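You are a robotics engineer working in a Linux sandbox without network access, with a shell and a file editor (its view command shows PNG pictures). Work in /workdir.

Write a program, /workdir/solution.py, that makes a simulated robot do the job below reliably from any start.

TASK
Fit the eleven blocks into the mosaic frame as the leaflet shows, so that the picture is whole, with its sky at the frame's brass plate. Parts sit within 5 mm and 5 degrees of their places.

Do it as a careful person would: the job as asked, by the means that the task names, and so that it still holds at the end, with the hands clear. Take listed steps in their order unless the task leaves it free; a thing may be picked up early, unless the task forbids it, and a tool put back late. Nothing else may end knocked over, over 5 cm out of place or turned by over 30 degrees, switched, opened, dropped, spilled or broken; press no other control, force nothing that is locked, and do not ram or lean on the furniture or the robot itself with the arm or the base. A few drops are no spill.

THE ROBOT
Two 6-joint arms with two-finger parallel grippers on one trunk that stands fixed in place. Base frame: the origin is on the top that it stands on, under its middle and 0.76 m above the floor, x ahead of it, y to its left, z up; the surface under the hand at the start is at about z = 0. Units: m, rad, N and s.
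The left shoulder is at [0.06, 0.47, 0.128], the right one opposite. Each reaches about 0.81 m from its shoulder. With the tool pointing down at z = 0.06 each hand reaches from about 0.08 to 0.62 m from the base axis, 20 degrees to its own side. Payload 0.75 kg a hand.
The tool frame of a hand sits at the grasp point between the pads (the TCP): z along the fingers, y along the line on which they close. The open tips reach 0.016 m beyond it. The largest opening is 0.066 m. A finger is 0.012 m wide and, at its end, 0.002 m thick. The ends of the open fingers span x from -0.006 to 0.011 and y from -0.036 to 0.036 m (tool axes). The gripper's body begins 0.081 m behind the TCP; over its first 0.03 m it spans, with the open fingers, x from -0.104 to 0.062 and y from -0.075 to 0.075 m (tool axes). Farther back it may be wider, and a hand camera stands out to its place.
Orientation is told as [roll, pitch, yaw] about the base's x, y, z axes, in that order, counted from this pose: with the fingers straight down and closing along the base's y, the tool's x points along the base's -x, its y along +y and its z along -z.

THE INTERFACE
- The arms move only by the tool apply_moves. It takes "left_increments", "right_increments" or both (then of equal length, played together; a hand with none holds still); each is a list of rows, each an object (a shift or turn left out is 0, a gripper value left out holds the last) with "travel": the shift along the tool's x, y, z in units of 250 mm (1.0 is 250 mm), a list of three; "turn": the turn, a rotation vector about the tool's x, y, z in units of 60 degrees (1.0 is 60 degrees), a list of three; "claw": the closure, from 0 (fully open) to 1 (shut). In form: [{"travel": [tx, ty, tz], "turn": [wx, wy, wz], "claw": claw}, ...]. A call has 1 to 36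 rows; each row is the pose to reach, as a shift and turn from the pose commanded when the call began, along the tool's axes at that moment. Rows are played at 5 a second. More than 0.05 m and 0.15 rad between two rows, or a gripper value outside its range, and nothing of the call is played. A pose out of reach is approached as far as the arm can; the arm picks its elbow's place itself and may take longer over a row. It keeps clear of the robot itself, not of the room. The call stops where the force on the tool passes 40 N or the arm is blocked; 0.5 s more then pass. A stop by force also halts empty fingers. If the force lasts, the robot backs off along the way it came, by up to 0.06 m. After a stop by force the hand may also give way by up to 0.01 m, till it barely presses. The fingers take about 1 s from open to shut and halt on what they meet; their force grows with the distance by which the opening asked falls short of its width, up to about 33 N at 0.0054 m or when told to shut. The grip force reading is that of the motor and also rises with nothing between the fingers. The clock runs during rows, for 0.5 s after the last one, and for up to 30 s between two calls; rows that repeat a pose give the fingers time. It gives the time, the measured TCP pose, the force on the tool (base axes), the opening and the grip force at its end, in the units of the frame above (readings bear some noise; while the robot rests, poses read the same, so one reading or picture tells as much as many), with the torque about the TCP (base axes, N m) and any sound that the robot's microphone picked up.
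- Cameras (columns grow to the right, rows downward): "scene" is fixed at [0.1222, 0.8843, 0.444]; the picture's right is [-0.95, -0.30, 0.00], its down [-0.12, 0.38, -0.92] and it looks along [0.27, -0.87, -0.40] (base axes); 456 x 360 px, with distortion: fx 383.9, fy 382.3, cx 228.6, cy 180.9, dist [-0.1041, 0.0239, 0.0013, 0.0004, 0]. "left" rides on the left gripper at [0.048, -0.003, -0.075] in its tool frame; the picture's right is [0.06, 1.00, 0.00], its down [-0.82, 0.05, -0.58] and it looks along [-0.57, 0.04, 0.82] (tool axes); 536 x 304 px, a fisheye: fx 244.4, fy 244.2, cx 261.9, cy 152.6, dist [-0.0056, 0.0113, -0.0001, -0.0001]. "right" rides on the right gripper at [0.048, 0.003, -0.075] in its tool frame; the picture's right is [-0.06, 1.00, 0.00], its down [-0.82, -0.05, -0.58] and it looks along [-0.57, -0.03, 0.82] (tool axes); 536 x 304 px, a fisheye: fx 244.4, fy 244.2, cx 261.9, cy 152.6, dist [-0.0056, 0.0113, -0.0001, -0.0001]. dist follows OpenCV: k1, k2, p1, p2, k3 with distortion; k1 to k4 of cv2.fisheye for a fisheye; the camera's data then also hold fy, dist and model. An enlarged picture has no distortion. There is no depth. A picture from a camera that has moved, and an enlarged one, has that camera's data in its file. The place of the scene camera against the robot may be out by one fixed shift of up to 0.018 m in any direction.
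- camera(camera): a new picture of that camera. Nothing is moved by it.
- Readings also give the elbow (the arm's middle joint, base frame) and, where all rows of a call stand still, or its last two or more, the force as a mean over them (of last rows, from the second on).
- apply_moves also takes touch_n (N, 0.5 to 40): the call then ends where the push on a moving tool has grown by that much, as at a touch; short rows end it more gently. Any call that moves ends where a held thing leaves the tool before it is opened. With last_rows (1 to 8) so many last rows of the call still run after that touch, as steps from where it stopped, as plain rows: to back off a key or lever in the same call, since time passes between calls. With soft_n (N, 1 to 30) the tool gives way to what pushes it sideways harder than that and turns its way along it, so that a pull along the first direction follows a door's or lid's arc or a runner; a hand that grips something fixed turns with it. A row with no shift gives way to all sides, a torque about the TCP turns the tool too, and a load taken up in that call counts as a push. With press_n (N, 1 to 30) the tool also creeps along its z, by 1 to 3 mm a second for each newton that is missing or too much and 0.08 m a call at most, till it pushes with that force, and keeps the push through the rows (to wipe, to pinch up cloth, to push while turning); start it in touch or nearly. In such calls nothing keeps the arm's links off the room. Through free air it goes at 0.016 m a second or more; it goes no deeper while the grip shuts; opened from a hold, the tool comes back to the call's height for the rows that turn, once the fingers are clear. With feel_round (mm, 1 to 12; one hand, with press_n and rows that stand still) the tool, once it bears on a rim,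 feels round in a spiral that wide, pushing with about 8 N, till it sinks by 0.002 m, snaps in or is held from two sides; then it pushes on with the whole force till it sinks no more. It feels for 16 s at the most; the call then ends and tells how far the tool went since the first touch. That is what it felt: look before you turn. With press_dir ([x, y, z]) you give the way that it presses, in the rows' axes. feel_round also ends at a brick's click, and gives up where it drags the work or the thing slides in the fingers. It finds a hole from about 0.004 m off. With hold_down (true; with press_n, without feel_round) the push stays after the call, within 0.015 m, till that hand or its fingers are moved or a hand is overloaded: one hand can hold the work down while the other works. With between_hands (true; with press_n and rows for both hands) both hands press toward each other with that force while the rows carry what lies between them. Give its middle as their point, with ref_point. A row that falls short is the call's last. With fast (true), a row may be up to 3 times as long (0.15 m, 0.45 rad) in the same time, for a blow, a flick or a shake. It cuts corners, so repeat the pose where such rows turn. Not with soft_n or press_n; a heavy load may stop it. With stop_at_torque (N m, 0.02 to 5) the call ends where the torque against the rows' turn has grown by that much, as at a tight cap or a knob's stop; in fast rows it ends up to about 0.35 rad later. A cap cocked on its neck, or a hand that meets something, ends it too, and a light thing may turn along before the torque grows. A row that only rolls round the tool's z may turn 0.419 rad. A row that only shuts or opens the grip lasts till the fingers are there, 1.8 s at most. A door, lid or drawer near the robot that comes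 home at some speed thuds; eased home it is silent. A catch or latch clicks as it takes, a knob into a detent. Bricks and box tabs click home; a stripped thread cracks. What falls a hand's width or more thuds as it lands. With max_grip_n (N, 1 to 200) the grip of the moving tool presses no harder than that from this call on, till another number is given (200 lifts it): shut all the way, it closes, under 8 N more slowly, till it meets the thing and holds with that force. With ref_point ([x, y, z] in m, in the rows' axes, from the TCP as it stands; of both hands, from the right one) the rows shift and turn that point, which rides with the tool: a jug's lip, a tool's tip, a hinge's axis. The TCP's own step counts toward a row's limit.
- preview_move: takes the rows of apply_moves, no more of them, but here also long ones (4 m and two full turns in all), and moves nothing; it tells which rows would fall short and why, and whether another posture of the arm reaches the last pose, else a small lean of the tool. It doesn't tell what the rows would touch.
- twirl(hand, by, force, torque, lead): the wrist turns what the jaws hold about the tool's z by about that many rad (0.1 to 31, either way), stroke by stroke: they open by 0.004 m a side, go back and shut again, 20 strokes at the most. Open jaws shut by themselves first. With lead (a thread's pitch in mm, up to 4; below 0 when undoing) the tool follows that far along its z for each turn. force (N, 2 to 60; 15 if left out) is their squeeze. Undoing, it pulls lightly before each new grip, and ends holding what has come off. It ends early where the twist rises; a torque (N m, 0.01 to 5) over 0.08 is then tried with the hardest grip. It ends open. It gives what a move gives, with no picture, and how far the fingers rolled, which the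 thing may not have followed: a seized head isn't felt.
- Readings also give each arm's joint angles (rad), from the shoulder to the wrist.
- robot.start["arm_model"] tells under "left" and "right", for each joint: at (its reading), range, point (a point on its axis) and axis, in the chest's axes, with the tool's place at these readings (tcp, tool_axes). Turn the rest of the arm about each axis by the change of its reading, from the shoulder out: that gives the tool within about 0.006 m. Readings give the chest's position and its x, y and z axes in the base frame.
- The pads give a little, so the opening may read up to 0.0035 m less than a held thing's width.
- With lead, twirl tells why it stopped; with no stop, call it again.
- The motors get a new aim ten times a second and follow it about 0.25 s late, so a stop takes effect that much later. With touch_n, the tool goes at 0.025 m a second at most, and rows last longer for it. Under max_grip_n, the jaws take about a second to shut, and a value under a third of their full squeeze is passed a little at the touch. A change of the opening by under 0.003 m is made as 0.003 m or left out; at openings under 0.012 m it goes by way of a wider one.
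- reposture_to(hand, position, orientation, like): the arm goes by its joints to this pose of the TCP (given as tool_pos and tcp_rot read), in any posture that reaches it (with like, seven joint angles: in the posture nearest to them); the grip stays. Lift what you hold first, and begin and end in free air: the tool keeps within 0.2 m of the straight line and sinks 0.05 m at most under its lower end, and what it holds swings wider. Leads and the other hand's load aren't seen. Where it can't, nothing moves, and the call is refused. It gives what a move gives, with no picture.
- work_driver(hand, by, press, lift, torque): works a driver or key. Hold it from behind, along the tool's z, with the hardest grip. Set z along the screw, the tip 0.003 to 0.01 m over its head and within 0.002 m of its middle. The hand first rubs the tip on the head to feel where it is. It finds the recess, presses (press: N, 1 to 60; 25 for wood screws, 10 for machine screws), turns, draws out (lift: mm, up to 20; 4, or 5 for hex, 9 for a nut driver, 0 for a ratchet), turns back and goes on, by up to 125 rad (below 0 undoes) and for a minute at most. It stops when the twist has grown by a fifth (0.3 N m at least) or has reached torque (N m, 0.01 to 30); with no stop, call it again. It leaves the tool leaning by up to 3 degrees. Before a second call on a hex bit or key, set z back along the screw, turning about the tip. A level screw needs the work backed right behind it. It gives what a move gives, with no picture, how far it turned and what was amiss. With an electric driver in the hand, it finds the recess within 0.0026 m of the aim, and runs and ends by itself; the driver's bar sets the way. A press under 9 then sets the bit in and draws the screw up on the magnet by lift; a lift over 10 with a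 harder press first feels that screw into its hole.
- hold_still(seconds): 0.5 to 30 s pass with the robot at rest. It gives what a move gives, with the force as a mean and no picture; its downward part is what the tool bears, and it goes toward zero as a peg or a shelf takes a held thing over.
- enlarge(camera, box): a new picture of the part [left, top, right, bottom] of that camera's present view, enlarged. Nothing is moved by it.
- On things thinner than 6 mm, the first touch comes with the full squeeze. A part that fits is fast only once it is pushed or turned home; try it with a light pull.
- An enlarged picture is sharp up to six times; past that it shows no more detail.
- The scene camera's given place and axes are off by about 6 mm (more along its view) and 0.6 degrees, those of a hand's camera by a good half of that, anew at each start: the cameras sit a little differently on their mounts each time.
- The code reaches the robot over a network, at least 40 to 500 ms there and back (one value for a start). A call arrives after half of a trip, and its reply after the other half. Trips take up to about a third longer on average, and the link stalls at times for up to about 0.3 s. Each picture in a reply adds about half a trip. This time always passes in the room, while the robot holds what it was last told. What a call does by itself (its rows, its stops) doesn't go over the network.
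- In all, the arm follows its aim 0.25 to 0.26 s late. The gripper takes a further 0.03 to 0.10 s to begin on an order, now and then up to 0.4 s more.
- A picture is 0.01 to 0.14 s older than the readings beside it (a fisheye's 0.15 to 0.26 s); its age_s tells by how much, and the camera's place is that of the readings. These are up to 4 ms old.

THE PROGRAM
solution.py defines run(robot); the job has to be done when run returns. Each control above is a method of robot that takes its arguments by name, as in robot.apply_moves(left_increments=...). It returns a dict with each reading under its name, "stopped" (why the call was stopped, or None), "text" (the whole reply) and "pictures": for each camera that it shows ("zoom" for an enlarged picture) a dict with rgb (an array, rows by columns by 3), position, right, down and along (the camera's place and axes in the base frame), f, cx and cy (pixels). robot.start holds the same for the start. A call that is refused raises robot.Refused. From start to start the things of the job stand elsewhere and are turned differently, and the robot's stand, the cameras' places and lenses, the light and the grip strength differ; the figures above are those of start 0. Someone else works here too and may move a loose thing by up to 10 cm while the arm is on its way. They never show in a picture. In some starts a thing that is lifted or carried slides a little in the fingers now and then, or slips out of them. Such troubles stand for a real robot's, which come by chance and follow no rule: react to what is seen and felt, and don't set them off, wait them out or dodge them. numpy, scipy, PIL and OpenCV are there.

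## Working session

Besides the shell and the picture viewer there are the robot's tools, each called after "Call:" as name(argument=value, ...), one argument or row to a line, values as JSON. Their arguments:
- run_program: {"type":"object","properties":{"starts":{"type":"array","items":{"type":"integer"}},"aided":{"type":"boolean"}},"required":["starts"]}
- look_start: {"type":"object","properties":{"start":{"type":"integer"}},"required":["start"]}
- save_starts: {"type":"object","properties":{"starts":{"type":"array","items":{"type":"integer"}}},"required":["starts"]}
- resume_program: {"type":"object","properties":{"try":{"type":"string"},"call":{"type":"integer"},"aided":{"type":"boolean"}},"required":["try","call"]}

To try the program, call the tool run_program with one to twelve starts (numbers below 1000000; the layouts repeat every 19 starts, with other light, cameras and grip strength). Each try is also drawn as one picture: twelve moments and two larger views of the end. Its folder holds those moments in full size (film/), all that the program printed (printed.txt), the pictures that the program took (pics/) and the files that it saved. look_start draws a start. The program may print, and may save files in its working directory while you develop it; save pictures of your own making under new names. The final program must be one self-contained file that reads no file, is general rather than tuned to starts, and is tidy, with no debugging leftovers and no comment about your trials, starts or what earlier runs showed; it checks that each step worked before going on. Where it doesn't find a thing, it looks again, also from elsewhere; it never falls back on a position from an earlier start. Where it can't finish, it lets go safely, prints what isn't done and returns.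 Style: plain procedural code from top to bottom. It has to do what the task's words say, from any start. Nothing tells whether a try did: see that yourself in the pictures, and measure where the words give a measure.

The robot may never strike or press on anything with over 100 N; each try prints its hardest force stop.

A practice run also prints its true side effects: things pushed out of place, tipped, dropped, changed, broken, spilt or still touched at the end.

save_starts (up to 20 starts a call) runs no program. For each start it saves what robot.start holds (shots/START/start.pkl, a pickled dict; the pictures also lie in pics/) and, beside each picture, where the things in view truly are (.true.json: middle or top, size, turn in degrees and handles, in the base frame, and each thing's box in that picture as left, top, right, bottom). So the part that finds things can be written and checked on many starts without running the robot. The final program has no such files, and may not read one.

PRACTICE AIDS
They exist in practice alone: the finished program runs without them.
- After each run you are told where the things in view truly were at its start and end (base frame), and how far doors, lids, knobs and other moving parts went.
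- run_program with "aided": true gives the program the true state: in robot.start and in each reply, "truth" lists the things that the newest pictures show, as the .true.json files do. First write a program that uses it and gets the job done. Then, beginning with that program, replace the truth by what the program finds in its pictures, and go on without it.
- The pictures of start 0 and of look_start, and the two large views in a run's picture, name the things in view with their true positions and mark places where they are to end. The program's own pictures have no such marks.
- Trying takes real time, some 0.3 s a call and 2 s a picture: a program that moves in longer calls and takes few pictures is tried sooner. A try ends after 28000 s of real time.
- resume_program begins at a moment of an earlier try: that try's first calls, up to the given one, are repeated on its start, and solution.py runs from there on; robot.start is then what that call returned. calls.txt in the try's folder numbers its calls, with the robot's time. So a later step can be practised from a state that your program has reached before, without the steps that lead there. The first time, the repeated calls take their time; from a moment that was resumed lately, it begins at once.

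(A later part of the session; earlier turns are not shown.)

```bash
cd /workdir && cat src/e_look.py src/f_plan.py
```

```text
# ---------------------------------------------------------------- looking

SURE, LIKELY, POSSIBLE = 0.7, 0.6, 0.5
SEATED_SLACK = np.array([0.001, 0.001, 0.0002, 0.003, 0.003, 0.02])
LEVEL_SLACK = np.array([0.005, 0.005, 0.005, 0.004, 0.004, 0.1])
HELD_SLACK = np.array([0.003, 0.003, 0.003, 0.02, 0.02, 0.03])


def take_view(job, arm):
    """An enlarged picture from the hand, without the fingers and what lies outside the camera's own picture."""
    lens = job.robot.start["pictures"][arm.name]
    rows = len(lens["rgb"])
    box = [int(lens["cx"] - 165), 0, int(lens["cx"] + 165), rows]
    picture = job.robot.enlarge(camera=arm.name, box=box)["pictures"]["zoom"]
    arm.joints = inverse(arm, read_camera(picture) @ inv(arm.told_mount))
    view = new_view(picture, tool_of(job, arm) @ arm.mount)
    hide_fingers(view, arm.mount, arm.width)
    v, u = (np.indices(view.hidden.shape) - view.centre[::-1, None, None]) / view.f
    slant = np.hypot(u, v) + 1e-9
    view.hidden[np.abs(lens["cy"] + lens["f"] * np.arctan(slant) * v / slant - rows / 2) > rows / 2] = 1
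    job.calls += 1; view.entry = dict(tag="view", call=job.calls, hand=arm.name, picture=picture, camera=view.camera, mount=arm.mount, width=arm.width, joints=arm.joints, offsets=arm.offsets, room=job.room, held=arm.held, hold=arm.hold, blocks=dict(job.blocks), seated=list(job.seated), truth=job.truth(), found={}); job.log.append(view.entry)  #D
    return view


def viewpoint(target, angles, back):
    return pose(target, Rotation.from_euler("xyz", angles).as_matrix() @ DOWN) @ pose([0, 0, -back])


def covers_of(job, key):
    return {other: job.blocks[other] for other in job.blocks if other != key}


def sight_frame(job, arm, view, reaches=(0.004, 0.012)):
    """Find the camera's place from the frame and the blocks in it, and theirs in turn; tells whether it could."""
    covers = {key: job.blocks[key] for key in job.blocks if key not in job.seated}
    if arm.held:
        covers[arm.held] = tool_of(job, arm) @ arm.hold
    places = dict({key: levelled(job.blocks[key], SEAT_Z) for key in job.seated}, frame=job.mosaic)
    slacks = dict({key: SEATED_SLACK for key in job.seated}, frame=FIXED)
    results = []
    for reach in reaches:
        pixels = reach * view.f / (1.2 * (view.camera[2, 3] - SEAT_Z))
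        results.append(fit(view, places, slacks, np.r_[np.geomspace(max(pixels, 6), 3, 6), 2.5],
                           reach * np.array([0.7, 0.7, 0.7, 3, 3, 3]), covers=covers))
        if results[-1].agreement > SURE:
            break
    result = max(results, key=lambda each: each.agreement)
    say(job, "   frame", *["%.2f" % r.agreement for r in results], round(result.support["frame"][BORDER], 2), round(result.share["frame"], 2), mm(np.diag(result.doubt) ** 0.5), "moved", mm(gap(tool_of(job, arm), result.camera @ inv(arm.mount)))); view.entry["frame_fit"] = result  #D
    if result.agreement < POSSIBLE:
        return False
    view.camera = result.camera
    learn(job, arm, result.camera @ inv(arm.mount), result.doubt)
    for key in job.seated:
        if result.share[key] > 0.25 and result.support[key][PRINT] > POSSIBLE:
            job.blocks[key] = result.places[key]
    return True


def park(job, arm):
    """Lift the hand and take it to its own side."""
    joints = inverse(arm, pose([0.29, 0.39 * arm.side, 0.22], DOWN))
    if np.abs(arm.joints - joints).max() > 0.1:
        go(job, arm, tool_of(job, arm, joints), None if arm.held else WIDEST)


def make_way(job, arm):
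    park(job, job.arms[1 - job.arms.index(arm)])


def look_at(job, arm, target, back):
    """A view of a spot from as nearly above as the arm can get, or None."""
    make_way(job, arm)
    scene, load = scenery(job, job.blocks), finger_points(WIDEST)
    leans = sorted(np.mgrid[-2:3, -2:3].reshape(2, -1).T * 0.22, key=np.linalg.norm)
    for roll, pitch in leans:
        goal = viewpoint(target, [roll, pitch, 0], back)
        joints = posture(job, arm, goal)
        if joints is not None and joints[2] > 0.6 and min(room_for(job, arm, scene, joints, load)) > 0.015:
            go(job, arm, goal, WIDEST)
            return take_view(job, arm)
    return None


def calibrate(job, arm):
    """Find the camera's place on the hand, the frame, and from the frame the errors of the arm's joints."""
    mounted = False
    for x, y in ((-0.07, 0), (-0.12, 0), (-0.07, 0.12), (-0.07, -0.12), (0, 0), (-0.17, 0.1 * arm.side), (-0.05, 0)):
        view = look_at(job, arm, [x, y, FLOOR_Z], 0.2)
        mount = find_mount(view, arm.mount, arm.width) if view and not mounted else None
        if mount is not None:
            say(job, "mount", arm.name, mm(gap(arm.mount, mount)))  #D
            view.camera, arm.mount, mounted = tool_of(job, arm) @ mount, mount, True
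            hide_fingers(view, mount, arm.width)
        frame = find_frame(view, np.array([x + 0.07, y, RIM_Z]), 0.25) if view else None
        if frame is not None and mounted:
            break
    else:
        raise Setback("the %s camera did not find the frame and its own fingers" % arm.name)
    job.mosaic = pose(turn=[0, 0, np.round(yaw_of(frame) / (np.pi / 2)) * np.pi / 2])
    learn(job, arm, job.mosaic @ inv(frame) @ tool_of(job, arm), np.diag([0.002] * 3 + [0.007] * 3) ** 2)
    for x, y, roll, yaw in ((-0.06, 0.05, 0, -1.5), (-0.05, 0, -0.45, 0.9), (0.02, 0.17, 0.2, -1.7)):
        goal = viewpoint([x, y * arm.side, FLOOR_Z], [roll * arm.side, 0, yaw * arm.side], 0.11)
        if route(job, arm, scenery(job, job.blocks), tool_of(job, arm), goal, finger_points(WIDEST)):
            go(job, arm, goal)
            sight_frame(job, arm, take_view(job, arm), (0.012, 0.025))
    say(job, "calibrated", arm.name, mm(arm.offsets), mm(gap(np.eye(4), job.room)))  #D


def search(job, keys, near=None):
    """Look over the table, from the given spot outward, till all these blocks are found."""
    spots = [(x, y, 0.21) for y in (-0.3, 0.3) for x in (-0.07, 0.05)] + [(-0.19, -0.3, 0.21), (0.14, -0.27, 0.28)]
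    spots += [(x, y, 0.21) for y in (0.3, -0.1, 0.1, -0.42, 0.42) for x in (-0.2, -0.11, -0.01, 0.08)]
    if near is not None:
        spots = [(near[0] + x, near[1], 0.2) for x in (-0.02, -0.11, 0.06)] + sorted(
            spots, key=lambda spot: np.hypot(spot[0] - near[0], spot[1] - near[1]))
    scores = dict.fromkeys(keys, 0)
    for count, (x, y, back) in enumerate(spots):
        wanted = [key for key in keys if scores[key] < (SURE if count < 5 and near is None else LIKELY)]
        if not wanted:
            break
        arm = job.arms[int(carry(job.room, [x, y, 0])[1] < 0)]
        view = look_at(job, arm, [x, y, 0.03], back)
        for key in wanted if view else ():
            for level in (0.028,) if near is None else (0.028, 0.055):
                place, score = find_block(view, key, np.array([x + 0.04, y, level]), 0.22)
                if score > max(scores[key], LIKELY):
                    job.blocks[key], scores[key] = place, score
                    say(job, "found", key, round(score, 2), "off", job.off(key, place)); view.entry["found"][key] = place  #D
                if scores[key] > SURE:
                    break


def locate(job, view, key, reach):
    """A block's place near the one noted, and its score. Glare can feign a tilt, so a level place is preferred."""
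    before, covers = job.blocks[key], covers_of(job, key)
    place, score = track_block(view, key, before, reach=reach, covers=covers)
    if score < SURE:
        place, score = max((place, score), find_block(view, key, before[:3, 3], 0.12), key=lambda found: found[1])
    level, level_score = max((track_block(view, key, levelled(start), LEVEL_SLACK, 0.003, covers)
                              for start in (place, before)), key=lambda found: found[1])
    say(job, "  sight", key, "free %.2f level %.2f" % (score, level_score), "tilt %.1f %.1f" % (np.degrees(tilt_of(place)), np.degrees(tilt_of(level))))  #D
    return (level, level_score) if level_score > score - 0.035 else (place, score)


def sight_block(job, arm, key, reach):
    """Look at a block near the hand and note where it and those beside it are now; tells how far it seems moved."""
    view, before = take_view(job, arm), job.blocks[key]
    if np.abs(carry(inv(job.mosaic), before[:3, 3])[:2]).max() < 0.11:
        sight_frame(job, arm, view)
    place, score = locate(job, view, key, reach)
    say(job, "  sight", key, round(score, 2), "moved", mm(gap(before, place)), "off", job.off(key, place)); view.entry["found"][key] = place  #D
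    if score < POSSIBLE:
        forget(job, key)
        raise Setback("the %s block is not where it was" % NAMES[key])
    job.blocks[key] = place
    for other, was in covers_of(job, key).items():
        if other not in job.seated and np.linalg.norm(gap(was, place)[:3]) < 0.13:
            now, score = track_block(view, other, was, reach=max(reach, 0.006), covers=covers_of(job, other))
            if score > SURE:
                job.blocks[other] = now
                view.entry["found"][other] = now  #D
    return np.abs(gap(before, place)[:3]).max()


def forget(job, key):
    job.lost[key] = job.blocks.pop(key)[:3, 3]
    job.seated = [other for other in job.seated if other != key]


def inspect(job, keys):
    """Look at these blocks in the frame from above, with the hand that is nearer."""
    x, y, _ = np.mean([job.blocks[key][:3, 3] for key in keys], 0)
    arm = job.arms[int(carry(job.room, [x, y, 0])[1] < 0)]
    view = look_at(job, arm, [x / 2 - 0.05, y / 2, SEAT_Z], 0.11)
    job.seated = [key for key in job.seated if key not in keys]
    if view is None or not sight_frame(job, arm, view, (0.004, 0.012, 0.025)):
        raise Setback("the frame is not seen")
    for key in keys:
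        job.blocks[key], score = locate(job, view, key, 0.005)
        say(job, "  inspect", key, round(score, 2), "off", job.off(key, job.blocks[key])); view.entry["found"][key] = job.blocks[key]  #D
        if score < POSSIBLE:
            forget(job, key)


def sight_load(job, arm):
    """Look at the held block and note how it sits between the fingers now; gives the view."""
    key, view, tool = arm.held, take_view(job, arm), tool_of(job, arm)
    place, score = track_block(view, key, tool @ arm.hold, HELD_SLACK, 0.003)
    if score < SURE:
        place, score = max([(place, score)] + [
            track_block(view, key, tool @ pose(TIP, [0, pitch, 0]) @ pose([0, 0, 0.003] - TIP) @ arm.hold, reach=0.008)
            for pitch in (0, -0.2, 0.2, -0.45, 0.45)], key=lambda found: found[1])
    say(job, "   load", key, round(score, 2), "width", arm.width, "slid", mm(gap(arm.hold, inv(tool) @ place)), "off", job.off(key, place)); view.entry["found"][key] = place  #D
    if score < POSSIBLE or arm.width < 0.02:
        raise Setback("the %s block is not seen in the hand" % NAMES[key])
    arm.hold = inv(tool) @ place
    return view
# ---------------------------------------------------------------- choosing a grip

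DEPTH = 8.5 * MM
PLAY = 6 * MM  # how far the fingers open to let go
HOVER = 0.036


def spans(spots, x):
    """The stretches of cells that the line at x crosses, as their middles and lengths."""
    ys = np.sort(spots[np.abs(spots[:, 0] - x) < CELL / 2, 1])
    runs = np.split(ys, np.nonzero(np.diff(ys) > 1.5 * CELL)[0] + 1)
    return {(round(run.mean(), 5), len(run)) for run in runs if len(run)}


def grips(key):
    """Ways to hold the block by two opposite sides, with the tool's pose in the block's axes."""
    result = []
    for quarter in range(4):
        turn = rot([0, 0, quarter * np.pi / 2])
        spots = CELLS[key] @ turn[:2, :2]
        for x in np.arange(spots[:, 0].min() - 0.007, spots[:, 0].max() + 0.008, 0.007):
            for y, count in sorted(spans(spots, x - 0.006) & spans(spots, x + 0.006)):
                for pitch in np.radians([0, -15, 15, -28, 28, -40, 38]) if count < 3 else ():
                    width, lever = count * CELL - 2 * INSET, abs(x - spots[:, 0].mean())
                    tip = pose(turn @ [x, y, 0.004 * abs(pitch) - DEPTH], turn @ rot([0, pitch, 0]) @ DOWN)
                    cost = 20 * lever + 8 * abs(y - spots[:, 1].mean()) + (3.5 if pitch < 0 else 2.5) * pitch ** 2
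                    result.append(SimpleNamespace(tool=tip @ pose(-TIP), width=width, cost=cost,
                                                  opening=min(width + 0.015, WIDEST)))
    return result


def strain(job, arm, scene, tools, extra, least):
    """A cost for passing through these poses that grows near joint limits and obstacles; infinite if impossible."""
    postures = [posture(job, arm, tool) for tool in tools]
    if any(joints is None for joints in postures) or np.ptp(postures, axis=0).max() > 1:
        return np.inf
    cost = 0
    for joints in postures:
        body, fingers = room_for(job, arm, scene, joints, extra)
        if body < 0 or fingers < least:
            return np.inf
        margin = np.minimum(joints - LOWEST, HIGHEST - joints)
        cost = max(cost, 60 * max(0.012 - body, 0) + 150 * max(3 * least - fingers, 0)
                   + 3 * max(0.35 - margin[2], 0) + 8 * max(0.1 - margin.min(), 0))
    return cost


def pick_cost(job, arm, scene, place, grip, least=0.0017):
    tool = place @ grip.tool
    tools = [tool @ pose([0, 0, -back]) for back in (0, 0.02, 0.05)] + [shifted(tool, [0, 0, 0.025])]
    return strain(job, arm, scene, tools, finger_points(grip.opening), least)


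def seat_cost(job, arm, scene, key, grip):
    """Fingers that must stop on a neighbour's top and let the block fall the last bit cost extra."""
    tool = job.mosaic @ home(key) @ grip.tool
    for rise in (0, 0.003, DEPTH + 0.003):
        tools = [shifted(tool, [0, 0, z]) for z in (rise, HOVER)]
        cost = strain(job, arm, scene, tools, finger_points(grip.width + PLAY + 0.003), 0.0003)
        if cost < np.inf:
            break
    return cost + 100 * rise


def can_seat(job, arm):
    """Whether the hand can bring its block home as it holds it now."""
    tool = job.mosaic @ home(arm.held) @ inv(arm.hold)
    postures = [posture(job, arm, shifted(tool, [0, 0, z])) for z in (0.005, HOVER)]
    return all(joints is not None and room_for(job, arm, scenery(job, job.blocks), joints, TIP[None])[0] > -0.004
               for joints in postures)


def stages(job, key, scene, ends):
    """Free, level places on the board and on the table, those nearest to the given ones first."""
    places, corners = [], block_points(key)
    corners = corners[corners[:, 2] == 0]
    for x, y, yaw in np.mgrid[-0.24:0.07:0.03, -0.36:0.37:0.06, 0:6.28:np.pi / 6].reshape(3, -1).T:
        place = pose([x, y, THICK + BOARD_Z * (x > -0.12)], [0, 0, yaw])
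        top = carry(place, corners)
        if (x < -0.12 or top[:, 0].min() > -0.12) and distance(top, np.vstack([scene.low, scene.tall])) > 0.0195:
            places.append(place)
    return sorted(places, key=lambda place: sum(np.linalg.norm(gap(end, place) * [1, 1, 1, 0, 0, 0.04]) for end in ends))


def can_carry(job, arm, scene, key, grip, goal):
    """Whether clear ways lead to the block and from there to over the goal."""
    tool = job.blocks[key] @ grip.tool
    return bool(route(job, arm, scenery(job, job.blocks), tool_of(job, arm), tool @ pose([0, 0, -0.05]),
                      finger_points(WIDEST))
                and route(job, arm, scene, shifted(tool, [0, 0, 0.025]), shifted(goal @ grip.tool, [0, 0, HOVER]),
                          load_of(key, inv(grip.tool), grip.width)))


def best_of_each_kind(options):
    """Of the possible options, the cheapest for each arm and each attitude of the hand, cheapest first."""
    kinds = {}
    for cost, arm, grip in sorted(options, key=lambda option: option[0]):
        if cost < np.inf:
            kinds.setdefault((arm.name, *grip.tool[:3, :3].round(2).ravel()), (cost, arm, grip))
    return list(kinds.values())


def cheapest(job, scene, place, options):
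    """The option that costs least when the block is to be gripped at this place as well."""
    best = (np.inf, None, None)
    for cost, arm, grip in options:
        if cost < best[0]:
            best = min(best, (cost + pick_cost(job, arm, scene, place, grip), arm, grip), key=lambda option: option[0])
    return best


def plan(job, key):
    """The arm, the grip and, if the block must be put down and taken anew on its way, the place for that."""
    place, everything, rest = job.blocks[key], scenery(job, job.blocks), scenery(job, covers_of(job, key))
    takes, seats, plans = [], [], []
    for grip in grips(key):
        for arm in job.arms:
            failures = sum(other == key and np.abs(tool - grip.tool).max() < 0.1 for other, tool in job.tried)
            taking = grip.cost + pick_cost(job, arm, everything, place, grip) + 0.6 * failures
            seating = seat_cost(job, arm, rest, key, grip)
            takes.append((taking, arm, grip))
            seats.append((grip.cost + seating, arm, grip))
            plans.append((taking + seating, arm, grip, None))
    takes, seats = best_of_each_kind(takes), best_of_each_kind(seats)
    plans = [option for option in plans if option[0] < np.inf]
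    if takes and seats and all(option[0] > takes[0][0] + seats[0][0] + 1.5 for option in plans):
        staged = []
        for stage in stages(job, key, rest, [place, job.mosaic @ home(key)]):
            there = scenery(job, dict(job.blocks, **{key: stage}))
            onward = cheapest(job, there, stage, seats)[0]
            cost, arm, grip = cheapest(job, there, stage, takes if onward < np.inf else [])
            staged += [(cost + onward + 1.5, arm, grip, stage)] if arm else []
            if len(staged) > 30:
                break
        plans += staged
    for cost, arm, grip, stage in sorted(plans, key=lambda option: round(option[0], 1))[:25]:
        if can_carry(job, arm, rest, key, grip, job.mosaic @ home(key) if stage is None else stage):
            say(job, "plan", key, arm.name, "cost", round(cost, 2), "at", mm(carry(grip.tool, TIP)), "width", round(grip.width, 3), "yaw", round(np.degrees(yaw_of(grip.tool @ pose(turn=DOWN)))), "pitch", round(np.degrees(np.arcsin(grip.tool[2, 0]))), "stage", None if stage is None else mm(gap(np.eye(4), stage)))  #D
            return arm, grip, stage
    return None


# ---------------------------------------------------------------- choosing a stroke

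def stroke(job, key, spots, shift):
    """How the closed fingertips can lie on one of these spots of the block's top and draw it by the shift, or None."""
    scene, fingers, options = scenery(job, covers_of(job, key)), finger_points(0), []
    for lean, toward, spin in [(0, 0, spin) for spin in range(0, 360, 45)] + [
            (lean, toward, spin) for lean in (18, 30, 40, 50) for toward in range(0, 360, 30) for spin in range(0, 360, 90)]:
        turn = Rotation.from_euler("zyz", [spin, lean, toward], degrees=True).as_matrix() @ DOWN
        tips = fingers @ turn.T
        lowest = tips[tips[:, 2] < tips[:, 2].min() + 1e-4].mean(0)
        for rank, spot in enumerate(spots):
            tool = pose(carry(job.blocks[key], [*spot, 0]) - lowest, turn)
            tools = [tool @ pose([0, 0, -0.05]), shifted(tool, [0, 0, 0.01]), tool, shifted(tool, shift)]
            for arm in job.arms:
                cost = lean / 40 + 0.25 * rank
                if all(cost < option[0] + 0.3 for option in options):
                    cost += strain(job, arm, scene, tools, fingers, 0)
                    options += [(cost, arm, tool, spot)] if cost < np.inf else []
    for cost, arm, tool, spot in sorted(options, key=lambda option: option[0]):
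        if route(job, arm, scenery(job, job.blocks), tool_of(job, arm), tool @ pose([0, 0, -0.05]), finger_points(WIDEST)):
            say(job, "stroke", key, arm.name, "cost", round(cost, 2), "spot", mm(spot), "shift", mm(shift), "axis", tool[:3, 2].round(2), "x", tool[:3, 0].round(2))  #D
            return SimpleNamespace(arm=arm, tool=tool, spot=np.r_[spot, 0], shift=np.asarray(shift))
    return None


def middle_spots(key):
    """Spots well inside the block's top, the nearest to its middle first."""
    spots = np.array([(a + b) / 2 for i, a in enumerate(CELLS[key]) for b in CELLS[key][i:]
                      if np.linalg.norm(a - b) < 1.1 * CELL])
    return spots[np.argsort(np.linalg.norm(spots - CELLS[key].mean(0), axis=1))]


def way_out(job, key):
    """A stroke along the shortest free way that takes the block to where it can be gripped, or None."""
    place = job.blocks[key]
    rim = carry(levelled(place), at_height(walk(outline(key), 0.005)[0], -0.012))
    handy = sorted(grips(key), key=lambda grip: grip.cost)[:40]
    inward = np.arctan2(-place[1, 3] / 4, -0.04 - place[0, 3])
    for others in (covers_of(job, key), {other: job.blocks[other] for other in job.seated}):
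        scene = scenery(job, others)
        solids = np.vstack([scene.low, scene.tall])
        least = min(distance(rim, solids), 0.002) - 0.001
        for length in (0.035, 0.055, 0.08, 0.11):
            for angle in inward + 0.4 * np.array([0, 1, -1, 2, -2, 3, -3, 4, -4, 6, -6, 8]):
                shift = length * np.array([np.cos(angle), np.sin(angle), 0])
                if all(distance(rim + part * shift, solids) > least for part in np.linspace(0.1, 1, 10)):
                    goal = resting(job, key, levelled(shifted(place, shift), place[2, 3] + 0.006))
                    there = scenery(job, dict(others, **{key: goal}))
                    if any(pick_cost(job, arm, there, goal, grip) < 0.6 for grip in handy for arm in job.arms):
                        found = stroke(job, key, middle_spots(key)[:5], gap(place, goal)[:3])
                        if found:
                            return found
    return None


def resting(job, key, place):
    """The place lowered till the block meets something."""
    points, solids = block_points(key), scenery(job, covers_of(job, key)).low
    drop = next((z for z in np.arange(0, 0.3, MM) if distance(carry(place, points) - [0, 0, z], solids) < -0.0015), 0)
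    return shifted(place, [0, 0, -max(drop - 0.002, 0)])
```

```bash
cd /workdir && cat src/g_task.py; cat build.sh dev/sv.py dev/t7.py dev/t10.py
```

```text
# ---------------------------------------------------------------- handling the blocks

# Where each block is pushed once it is in, east and north of its place in millimetres. That lies
# beyond what it then touches, so the blocks close up and those to come have all the room there is.
SNUG = {"S": (-4, 4), "h": (-5, 4), "m": (-6, 4), "c": (-7, -2), "T": (-4, -2), "k": (4, 4),
        "P": (5, 5), "N": (-5, 5), "Z": (0, 5), "L": (2, 5), "B": (-4, 4)}
# The blocks that go in between two others, with the one to their west and the one to their east.
BETWEEN = {"P": "mk", "N": "Tm", "Z": "NP"}


def pick(job, arm, key, grip):
    """Close in on the block, looking twice on the way, take it and lift it."""
    make_way(job, arm)
    go(job, arm, job.blocks[key] @ grip.tool @ pose([0, 0, -0.05]), grip.opening)
    for back, reach in ((DEPTH + 0.007, 0.012), (0, 0.003)):
        moved = sight_block(job, arm, key, reach)
        scene, tool = scenery(job, job.blocks), job.blocks[key] @ grip.tool
        if moved > reach + 0.002 or pick_cost(job, arm, scene, job.blocks[key], grip, 0.0005) == np.inf:
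            raise Setback("the %s block lies differently than was thought" % NAMES[key])
        if back:
            straight(job, arm, tool @ pose([0, 0, -back]))
    job.tried.append((key, grip.tool))
    leeway = np.clip(distance(carry(tool, finger_points(grip.opening)), scene.low) / 3, 0.0008, 0.0015)
    settle(job, arm, tool @ pose([0, 0, -DEPTH - 0.004]), TIP, leeway, 3)
    inch(job, arm, tool @ pose([0, 0, -0.004]), TIP, leeway)
    settle(job, arm, tool, TIP, leeway)
    say(job, "  at grip", mm(gap(tool @ pose(TIP), tool_of(job, arm) @ pose(TIP))))  #D
    if miss(job, arm, tool, TIP)[1] > 0.003:
        raise Setback("the fingers did not get down beside the %s block" % NAMES[key])
    set_fingers(job, arm, 0)
    if abs(arm.width - grip.width + 0.0015) > 0.004:
        set_fingers(job, arm, grip.opening)
        raise Setback("the fingers missed the %s block" % NAMES[key])
    arm.held, arm.hold = key, inv(tool_of(job, arm)) @ job.blocks.pop(key)
    arm.hold[1, 3] -= carry(arm.hold @ grip.tool, TIP)[1]
    straight(job, arm, shifted(tool, [0, 0, 0.025]))
    sight_load(job, arm)
    job.tried.pop()


def withdraw(job, arm, key, reach):
    """Lift the hand off the block and see where the block has come to lie."""
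    above = shifted(tool_of(job, arm), [0, 0, 0.025])
    inch(job, arm, shifted(above, [0, 0, -0.013]), TIP, 0.001)
    straight(job, arm, above, rest=0)
    back = above @ pose([0, 0, -0.02])
    clear = strain(job, arm, scenery(job, job.blocks), [back], finger_points(WIDEST), 0.002) < np.inf
    straight(job, arm, back if clear else above, opening=WIDEST, rest=5 if arm.width < 0.02 else 3)
    sight_block(job, arm, key, reach)


def let_go(job, arm):
    """Stop pushing, open the fingers a little and withdraw."""
    key = arm.held
    job.blocks[key], arm.held = resting(job, key, tool_of(job, arm) @ arm.hold), None
    arm.way = np.zeros(6)
    play(job, arm, [arm.joints - lag(arm, arm.joints, arm.way)] * 3, min(arm.width + PLAY + 0.002, WIDEST))
    withdraw(job, arm, key, 0.006)


def drag(job, key, move):
    """Press the closed fingertips lightly on the block's top and draw it along."""
    arm, before = move.arm, carry(job.blocks[key], move.spot)
    make_way(job, arm)
    go(job, arm, move.tool @ pose([0, 0, -0.05]), WIDEST)
    if sight_block(job, arm, key, 0.012) > 0.014:
        raise Setback("the %s block lies differently than was thought" % NAMES[key])
    tool = shifted(move.tool, carry(job.blocks[key], move.spot) - before)
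    set_fingers(job, arm, 0)
    straight(job, arm, shifted(tool, [0, 0, 0.008]))
    settle(job, arm, shifted(tool, [0, 0, 0.005]), TIP, 0.0015, 2)
    pressed = shifted(tool, [0, 0, -0.006])
    postures = line(job, arm, [pressed, shifted(pressed, move.shift)], 0.005)
    if postures is None:
        raise Setback("out of the %s arm's reach" % arm.name)
    straight(job, arm, pressed, 0.005)
    say(job, "  pressed", mm(gap(tool @ pose(TIP), tool_of(job, arm) @ pose(TIP))), job.reply[arm.name + "_wrist_force"])  #D
    follow(job, arm, postures)
    say(job, "  dragged", mm(gap(tool @ pose(TIP), tool_of(job, arm) @ pose(TIP))), job.reply[arm.name + "_wrist_force"])  #D
    if np.linalg.norm(move.shift) > 0.02:
        job.blocks[key] = shifted(job.blocks[key], move.shift)
    withdraw(job, arm, key, 0.012)


def foot_of(arm):
    return carry(arm.hold, [0, 0, -THICK])


def set_down(job, arm, place):
    go(job, arm, shifted(place, [0, 0, HOVER]) @ inv(arm.hold))
    sight_load(job, arm)
    straight(job, arm, shifted(place, [0, 0, 0.007]) @ inv(arm.hold))
    sink(job, arm, place @ inv(arm.hold), foot_of(arm), 0.004, 0)
    let_go(job, arm)


def put_aside(job, arm):
    """Set the held block down on the nearest free place."""
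    key, tool, scene = arm.held, tool_of(job, arm), scenery(job, job.blocks)
    grip = SimpleNamespace(tool=inv(arm.hold), opening=min(arm.width + 0.015, WIDEST))
    for stage in stages(job, key, scene, [tool @ arm.hold]):
        if pick_cost(job, arm, scene, stage, grip) < 0.5 and route(
                job, arm, scene, tool, shifted(stage @ grip.tool, [0, 0, HOVER]), load_of(key, arm.hold, arm.width)):
            set_down(job, arm, stage)
            return
    raise Setback("no free place for the %s block" % NAMES[key])


# ---------------------------------------------------------------- fitting a block

def near_home(job, key, east, north, up, yaw=0):
    """The block's pose in the room when it is this far from its place."""
    return job.mosaic @ home(key) @ pose([east, north, up], [0, 0, yaw])


def offset(job, key):
    """How far the block lies from its place: east, north, up and turns about these."""
    return gap(home(key), inv(job.mosaic) @ job.blocks[key])


def inward_of(key):
    """The way, east and north, that leads the block away from the rims that it lies against."""
    rows, columns = np.nonzero(TILING == key)
    return np.array([int(0 in columns) - int(6 in columns), int(5 in rows) - int(0 in rows)])


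def entry(job, key):
    """East, north and yaw at which the block best passes between its neighbours, its room there and the tightest way."""
    solids = np.vstack([boxes(GROUND)] + [block_boxes(other, job.blocks[other]) for other in job.seated])
    points = at_height(np.vstack([outline(key), walk(outline(key), 0.003)[0]]), -THICK / 2)
    liked = np.r_[3.5 * inward_of(key), 0]

    def room(shift):
        return distances(carry(near_home(job, key, *shift[:2] * MM, 0, shift[2] / 50), points), solids) / MM

    best = minimize(lambda shift: np.exp(-room(shift) / 0.7).sum() + 0.03 * ((shift - liked) ** 2 * [1, 1, 4]).sum(),
                    np.zeros(3), method="Powell").x
    tightest = min(np.eye(3)[:2], key=lambda way: max(room(best + 1.5 * way).min(), room(best - 1.5 * way).min()))
    return best * [MM, MM, 1 / 50], room(best).min() * MM, tightest


def sight_both(job, arm):
    """Look at the held block and the frame; gives the height of the block's highest corner over the floor."""
    if not sight_frame(job, arm, sight_load(job, arm)):
        say(job, "SETBACK", "(frame not seen)")  #D
    say(job, "   NOW", mm(gap(home(arm.held) @ pose([0, 0, -THICK]), inv(job.mosaic) @ tool_of(job, arm) @ arm.hold @ pose([0, 0, -THICK]))), "off", job.off(arm.held, tool_of(job, arm) @ arm.hold))  #D
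    return carry(tool_of(job, arm) @ arm.hold, at_height(outline(arm.held), -THICK))[:, 2].max() - FLOOR_Z


def pass_neighbours(job, arm, attempt):
    """Lower the held block's foot between the blocks that lie in the frame; gives east, north and yaw."""
    key = arm.held
    for height in (0.005, None):
        sight_both(job, arm)
        shift, room, tightest = entry(job, key)
        leeway = np.clip(room / 2, 0.0007, 0.002)
        say(job, "  entry", mm(shift), "room", mm(room), tightest)  #D
        shift[:2] += 0.0007 * (attempt > 1) * np.array([np.cos(2.4 * attempt), np.sin(2.4 * attempt)])
        tool = near_home(job, key, *shift[:2], THICK, shift[2]) @ inv(arm.hold)
        if height:
            settle(job, arm, raised(arm, tool, height), foot_of(arm), max(leeway, 0.001))
    if not sink(job, arm, tool, foot_of(arm), leeway, 0.005):
        say(job, "  rub")  #D
        rub = [near_home(job, key, *(shift + tightest * size * MM)[:2], THICK - 0.005, shift[2]) @ inv(arm.hold)
               for size in (0, 2.5, -2.5, 3.5, -3.5, 0)]
        follow(job, arm, line(job, arm, rub, 0.002) or [arm.joints])
    if sight_both(job, arm) > THICK - 0.0015 and room < 0.01:
        raise Setback("the %s block caught on a neighbour" % NAMES[key])
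    return shift


def pass_rim(job, arm, attempt, east, north, yaw):
    """Push the held block clear of the rim, which is lower, and take it down as far as the fingers can go."""
    key, inward = arm.held, inward_of(arm.held)
    east, north = np.where(inward, np.maximum((2.5 + min(attempt, 3) / 2) * MM, inward * [east, north]) * inward, [east, north])
    tool = near_home(job, key, east, north, RIM_Z - FLOOR_Z, 0 if inward.any() else yaw) @ inv(arm.hold)
    fingers, scene = carry(inv(arm.hold), finger_points(arm.width + PLAY + 0.003)), scenery(job, job.blocks)
    rise = next((z for z in np.arange(0.002, 0.012, 0.0005)
                 if distance(carry(near_home(job, key, 0, 0, z), fingers), scene.low) > 0), 0.012)
    say(job, "  rise", mm(rise))  #D
    sink(job, arm, tool, foot_of(arm), 0.0015, RIM_Z - FLOOR_Z - rise)
    if sight_both(job, arm) > max(rise + 0.004, 0.008):
        raise Setback("the %s block caught on the rim" % NAMES[key])
    return rise


def insert(job, arm):
    key = arm.held
    attempt, job.attempts[key] = job.attempts[key], job.attempts[key] + 1
    go(job, arm, near_home(job, key, 0, 0, HOVER) @ inv(arm.hold))
    rise = pass_rim(job, arm, attempt, *pass_neighbours(job, arm, attempt))
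    settle(job, arm, near_home(job, key, *np.array(SNUG[key]) * MM, rise) @ inv(arm.hold), foot_of(arm), 0.0015, 3)
    let_go(job, arm)


def make_room(job, key):
    """If the two blocks that this one goes between lie close, draw one of them aside; tells whether it did."""
    if key not in BETWEEN or job.shoves[key] > job.attempts[key] // 2 + 1:
        return False
    cells = [CELLS[other][np.argmin(np.linalg.norm(CELLS[other] + gap(home(key), home(other))[:2], axis=1))]
             for other in BETWEEN[key]]
    west, east = (offset(job, other)[0] - offset(job, other)[5] * cell[1] for other, cell in zip(BETWEEN[key], cells))
    say(job, "  between", mm(west), mm(east))  #D
    if east - west > 0.0015:
        return False
    job.shoves[key] += 1
    which = int(east + west < 0)
    shift = job.mosaic[:3, 0] * ((0.008 - east) if which else (-0.008 - west))
    move = stroke(job, BETWEEN[key][which], [cells[which]], shift)
    if move:
        drag(job, BETWEEN[key][which], move)
    return bool(move)


def is_seated(job, key):
    off, top = offset(job, key), carry(job.blocks[key], at_height(outline(key), 0))[:, 2].max()
    if np.hypot(*off[:2]) < 0.05 and key not in job.seated: say(job, "SEAT", key, mm(off), mm(top - SEAT_Z))  #D
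    return np.hypot(*off[:2]) < 0.007 and abs(off[5]) < 0.08 and top < SEAT_Z + 0.0035


def is_nearly_seated(job, key):
    off = offset(job, key)
    return np.hypot(*off[:2]) < 0.014 and abs(off[5]) < 0.2 and off[2] < 0.013


def press_home(job, key):
    """A stroke that presses on the block where it stands highest and draws it to its place, or None."""
    spots = sorted(middle_spots(key), key=lambda spot: -round(carry(job.blocks[key], [*spot, 0])[2] / 0.004))
    shift = np.r_[0.004 * inward_of(key) - offset(job, key)[:2], -max(offset(job, key)[2], 0) / 2]
    return stroke(job, key, spots[:3], job.mosaic[:3, :3] @ shift)


# ---------------------------------------------------------------- the job

def advance(job, key):
    """Take one block one step on: find it, put it where it can be gripped better, fit it or check it."""
    for arm in job.arms:
        if arm.held:
            sight_load(job, arm)
            if arm.held == key and job.attempts[key] % 4 < 3 and can_seat(job, arm):
                insert(job, arm)
            else:
                job.attempts[arm.held] += 1
                put_aside(job, arm)
            return
    if key not in job.blocks:
        search(job, [key], job.lost.get(key))
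    if key not in job.blocks:
        raise Setback("the %s block was not found" % NAMES[key])
    if is_nearly_seated(job, key) and not is_seated(job, key):
        inspect(job, [key])
    if key not in job.blocks or is_seated(job, key):
        job.seated += [key] if key in job.blocks else []
        return
    nearly = is_nearly_seated(job, key)
    if not nearly and make_room(job, key):
        return
    job.presses[key] += nearly
    steps = None if nearly and job.presses[key] % 3 else plan(job, key)
    if steps is None:
        move = press_home(job, key) if nearly else way_out(job, key)
        if move is None:
            forget(job, key)
            raise Setback("the %s block can be neither gripped nor drawn" % NAMES[key])
        drag(job, key, move)
        return
    arm, grip, stage = steps
    pick(job, arm, key, grip)
    if stage is not None:
        set_down(job, arm, stage)
    elif can_seat(job, arm):
        insert(job, arm)


def recover(job):
    """After a setback, get the hands clear and note a block that has left them."""
    for arm in job.arms:
        tool = tool_of(job, arm)
        back_off(job, arm)
        if arm.held and arm.width < 0.02:
            job.lost[arm.held], arm.held = (tool @ arm.hold)[:3, 3], None


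def check_whole(job):
    """Look over the finished picture, one half with each hand; tells whether every block lies flat in its place."""
    keys = sorted(NAMES, key=lambda key: job.blocks[key][1, 3])
    for half in (keys[:6], keys[6:]):
        inspect(job, half)
        job.seated += [key for key in half if key in job.blocks and is_seated(job, key)]
    return len(job.seated) == len(NAMES)


def run(robot):
    job = SimpleNamespace(robot=robot, arms=[new_arm(robot.start, "left", 1), new_arm(robot.start, "right", -1)],
                          room=pose([0.33, -0.04, 0]), mosaic=np.eye(4), blocks={}, seated=[], lost={}, tried=[],
                          attempts=dict.fromkeys(NAMES, 0), shoves=dict.fromkeys(NAMES, 0), presses=dict.fromkeys(NAMES, 0),
                          doubt=np.diag([0.1, 0.1, 0.001, 0.001, 0.001, 0.02] + ([0.04] * 5 + [0.06]) * 2) ** 2)
    debug(job)  #D
    try:
        for arm in job.arms:
            reposture(job, arm, inverse(arm, pose([0.29, 0.39 * arm.side, 0.22], DOWN)))
        for arm in job.arms:
            calibrate(job, arm)
        search(job, list(NAMES))
        steps, trouble = dict.fromkeys([*NAMES, None], 0), False
        while max(steps.values()) < 14:
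            key = next((key for key in NAMES if key not in job.seated), None)
            steps[key] += 1
            try:
                if trouble:
                    recover(job)
                trouble = False
                if key:
                    advance(job, key)
                elif check_whole(job):
                    break
            except (Setback, robot.Refused) as why:
                say(job, "SETBACK", why)  #D
                trouble = True
        for arm in job.arms:
            park(job, arm)
    except Setback as why:
        print("Not done:", why)
    finally:  #D
        say(job, "END", "".join(job.seated)); pickle.dump(job.log, open("log.pkl", "wb"))  #D
#!/bin/bash
# build.sh [final]: joins src/ into solution.py
cd /workdir
python - "$1" <<'PY'
import glob,sys,re
final=sys.argv[1]=='final'
parts=[open(f).read().rstrip('\n') for f in sorted(glob.glob('src/[a-z]_*.py'))]
text='\n\n\n'.join(parts)+'\n'
if final:
    text=''.join(l for l in text.splitlines(True) if not l.rstrip().endswith('#D'))
else:
    text+='\n\n'+open('src/0_debug.py').read()
open('solution.py','w').write(text)
compile(text,'solution.py','exec');print(len(text.splitlines()),'lines')
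PY
from lib import *
L=load(sys.argv[1]);calls=[int(a) for a in sys.argv[2:] if '-' not in a]+[c for a in sys.argv[2:] if '-' in a for c in range(int(a.split('-')[0]),int(a.split('-')[1])+1)]
ims=[shown(e) for e in L if e['tag']=='view' and e['call'] in calls]
cols=min(4,len(ims));sheet(ims,cols,'../v/a.png',min(1,1700/536/cols))
import pickle,time,sys,os,glob
for _f in sorted(glob.glob('/workdir/src/[a-f]_*.py'))+['/workdir/src/0_debug.py']: exec(compile(open(_f).read(),_f,'exec'))
import json
def layout(s):
    T={}
    for c in ('scene','left','right'):
        for t in json.load(open(f'/workdir/shots/{s}/pics/000_{c}.true.json'))['things']:T[t['name']]=t
    return T
def true_place(t,f):
    P=pose(np.array(t['centre'])-[*f[:2],0],[0,0,np.radians(t['yaw'])])
    if t['tilt']:
        x,y=P[:2,3];dx,dy=abs(x)-.12,abs(y)-.4
        axis=np.array([0,np.sign(x),0]) if dx>dy else np.array([-np.sign(y),0,0])
        P=nudged(P,np.r_[0,0,0,axis*np.radians(t['tilt'])])
    return P@pose([0,0,.01])
def fake(s):
    S=pickle.load(open(f'/workdir/shots/{s}/start.pkl','rb'));T=layout(s);f=T['mosaic frame']['centre']
    job=SimpleNamespace(robot=SimpleNamespace(start=S),room=pose([*f[:2],0]),mosaic=pose(turn=[0,0,-np.pi/2]),arms=[new_arm(S,'left',1),new_arm(S,'right',-1)],seated=[],tried=[],calls=0,reply=S)
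    job.blocks={k:true_place(T[n+' mosaic block'],f) for k,n in NAMES.items()}
    for a in job.arms:a.joints=inverse(a,pose([.29,.39*a.side,.22],DOWN))
    return job
if __name__=='__main__':
  for s in map(int,sys.argv[1:]):
    job=fake(s);print('start',s,job.room[:2,3]);t0=time.time()
    for k in NAMES:
        for i in range(3):
            p=plan(job,k)
            if p is None:
                print('NO PLAN',k);mv=way_out(job,k)
                if mv is None:print('NO WAY');break
                job.blocks[k]=levelled(shifted(job.blocks[k],mv.shift));continue
            if p[2] is None:break
            job.blocks[k]=p[2]
        job.blocks[k]=job.mosaic@home(k);job.seated.append(k)
    print('time',time.time()-t0)
from t7 import *
job=fake(15);key='h';place=job.blocks[key];print(place)
job.blocks['S']=job.mosaic@home('S');job.seated=['S']
print(stroke(job,key,middle_spots(key),np.array([-.06,0,0])))
handy = sorted(grips(key), key=lambda grip: grip.cost)[:40]
for L in (.035,.055,.08,.1):
    goal=shifted(place,[-L,0,0]);there=scenery(job,dict(job.blocks,h=goal))
    print(L,min(pick_cost(job,a,there,goal,g) for g in handy for a in job.arms))
arm=job.arms[1];scene=scenery(job,covers_of(job,key));fingers=finger_points(0)
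out=[]
for lean in (18,30,40,50,58):
  for toward in range(90,271,30):
    for spin in range(0,360,45):
        turn = Rotation.from_euler("zyz", [spin, lean, toward], degrees=True).as_matrix() @ DOWN
        tips = fingers @ turn.T;lowest = tips[tips[:, 2] < tips[:, 2].min() + 1e-4].mean(0)
        for spot in middle_spots(key):
            tool = pose(carry(place, [*spot, 0]) - lowest, turn)
            tools=[tool @ pose([0, 0, -0.05]), shifted(tool, [0, 0, 0.01]), tool, shifted(tool, [-.06,0,0])]
            js=[wrapped(inverse(arm,job.room@t)) for t in tools]
            r=np.min([room_for(job,arm,scene,j,fingers) for j in js[:3]],0)
            if r.min()>-.004:out.append((r.min(),lean,toward,spin,mm(spot),mm(r),np.min([np.minimum(j-LOWEST,HIGHEST-j) for j in js],0).round(2)))
for o in sorted(out,key=lambda o:-o[0])[:25]:print(*o[1:])
```

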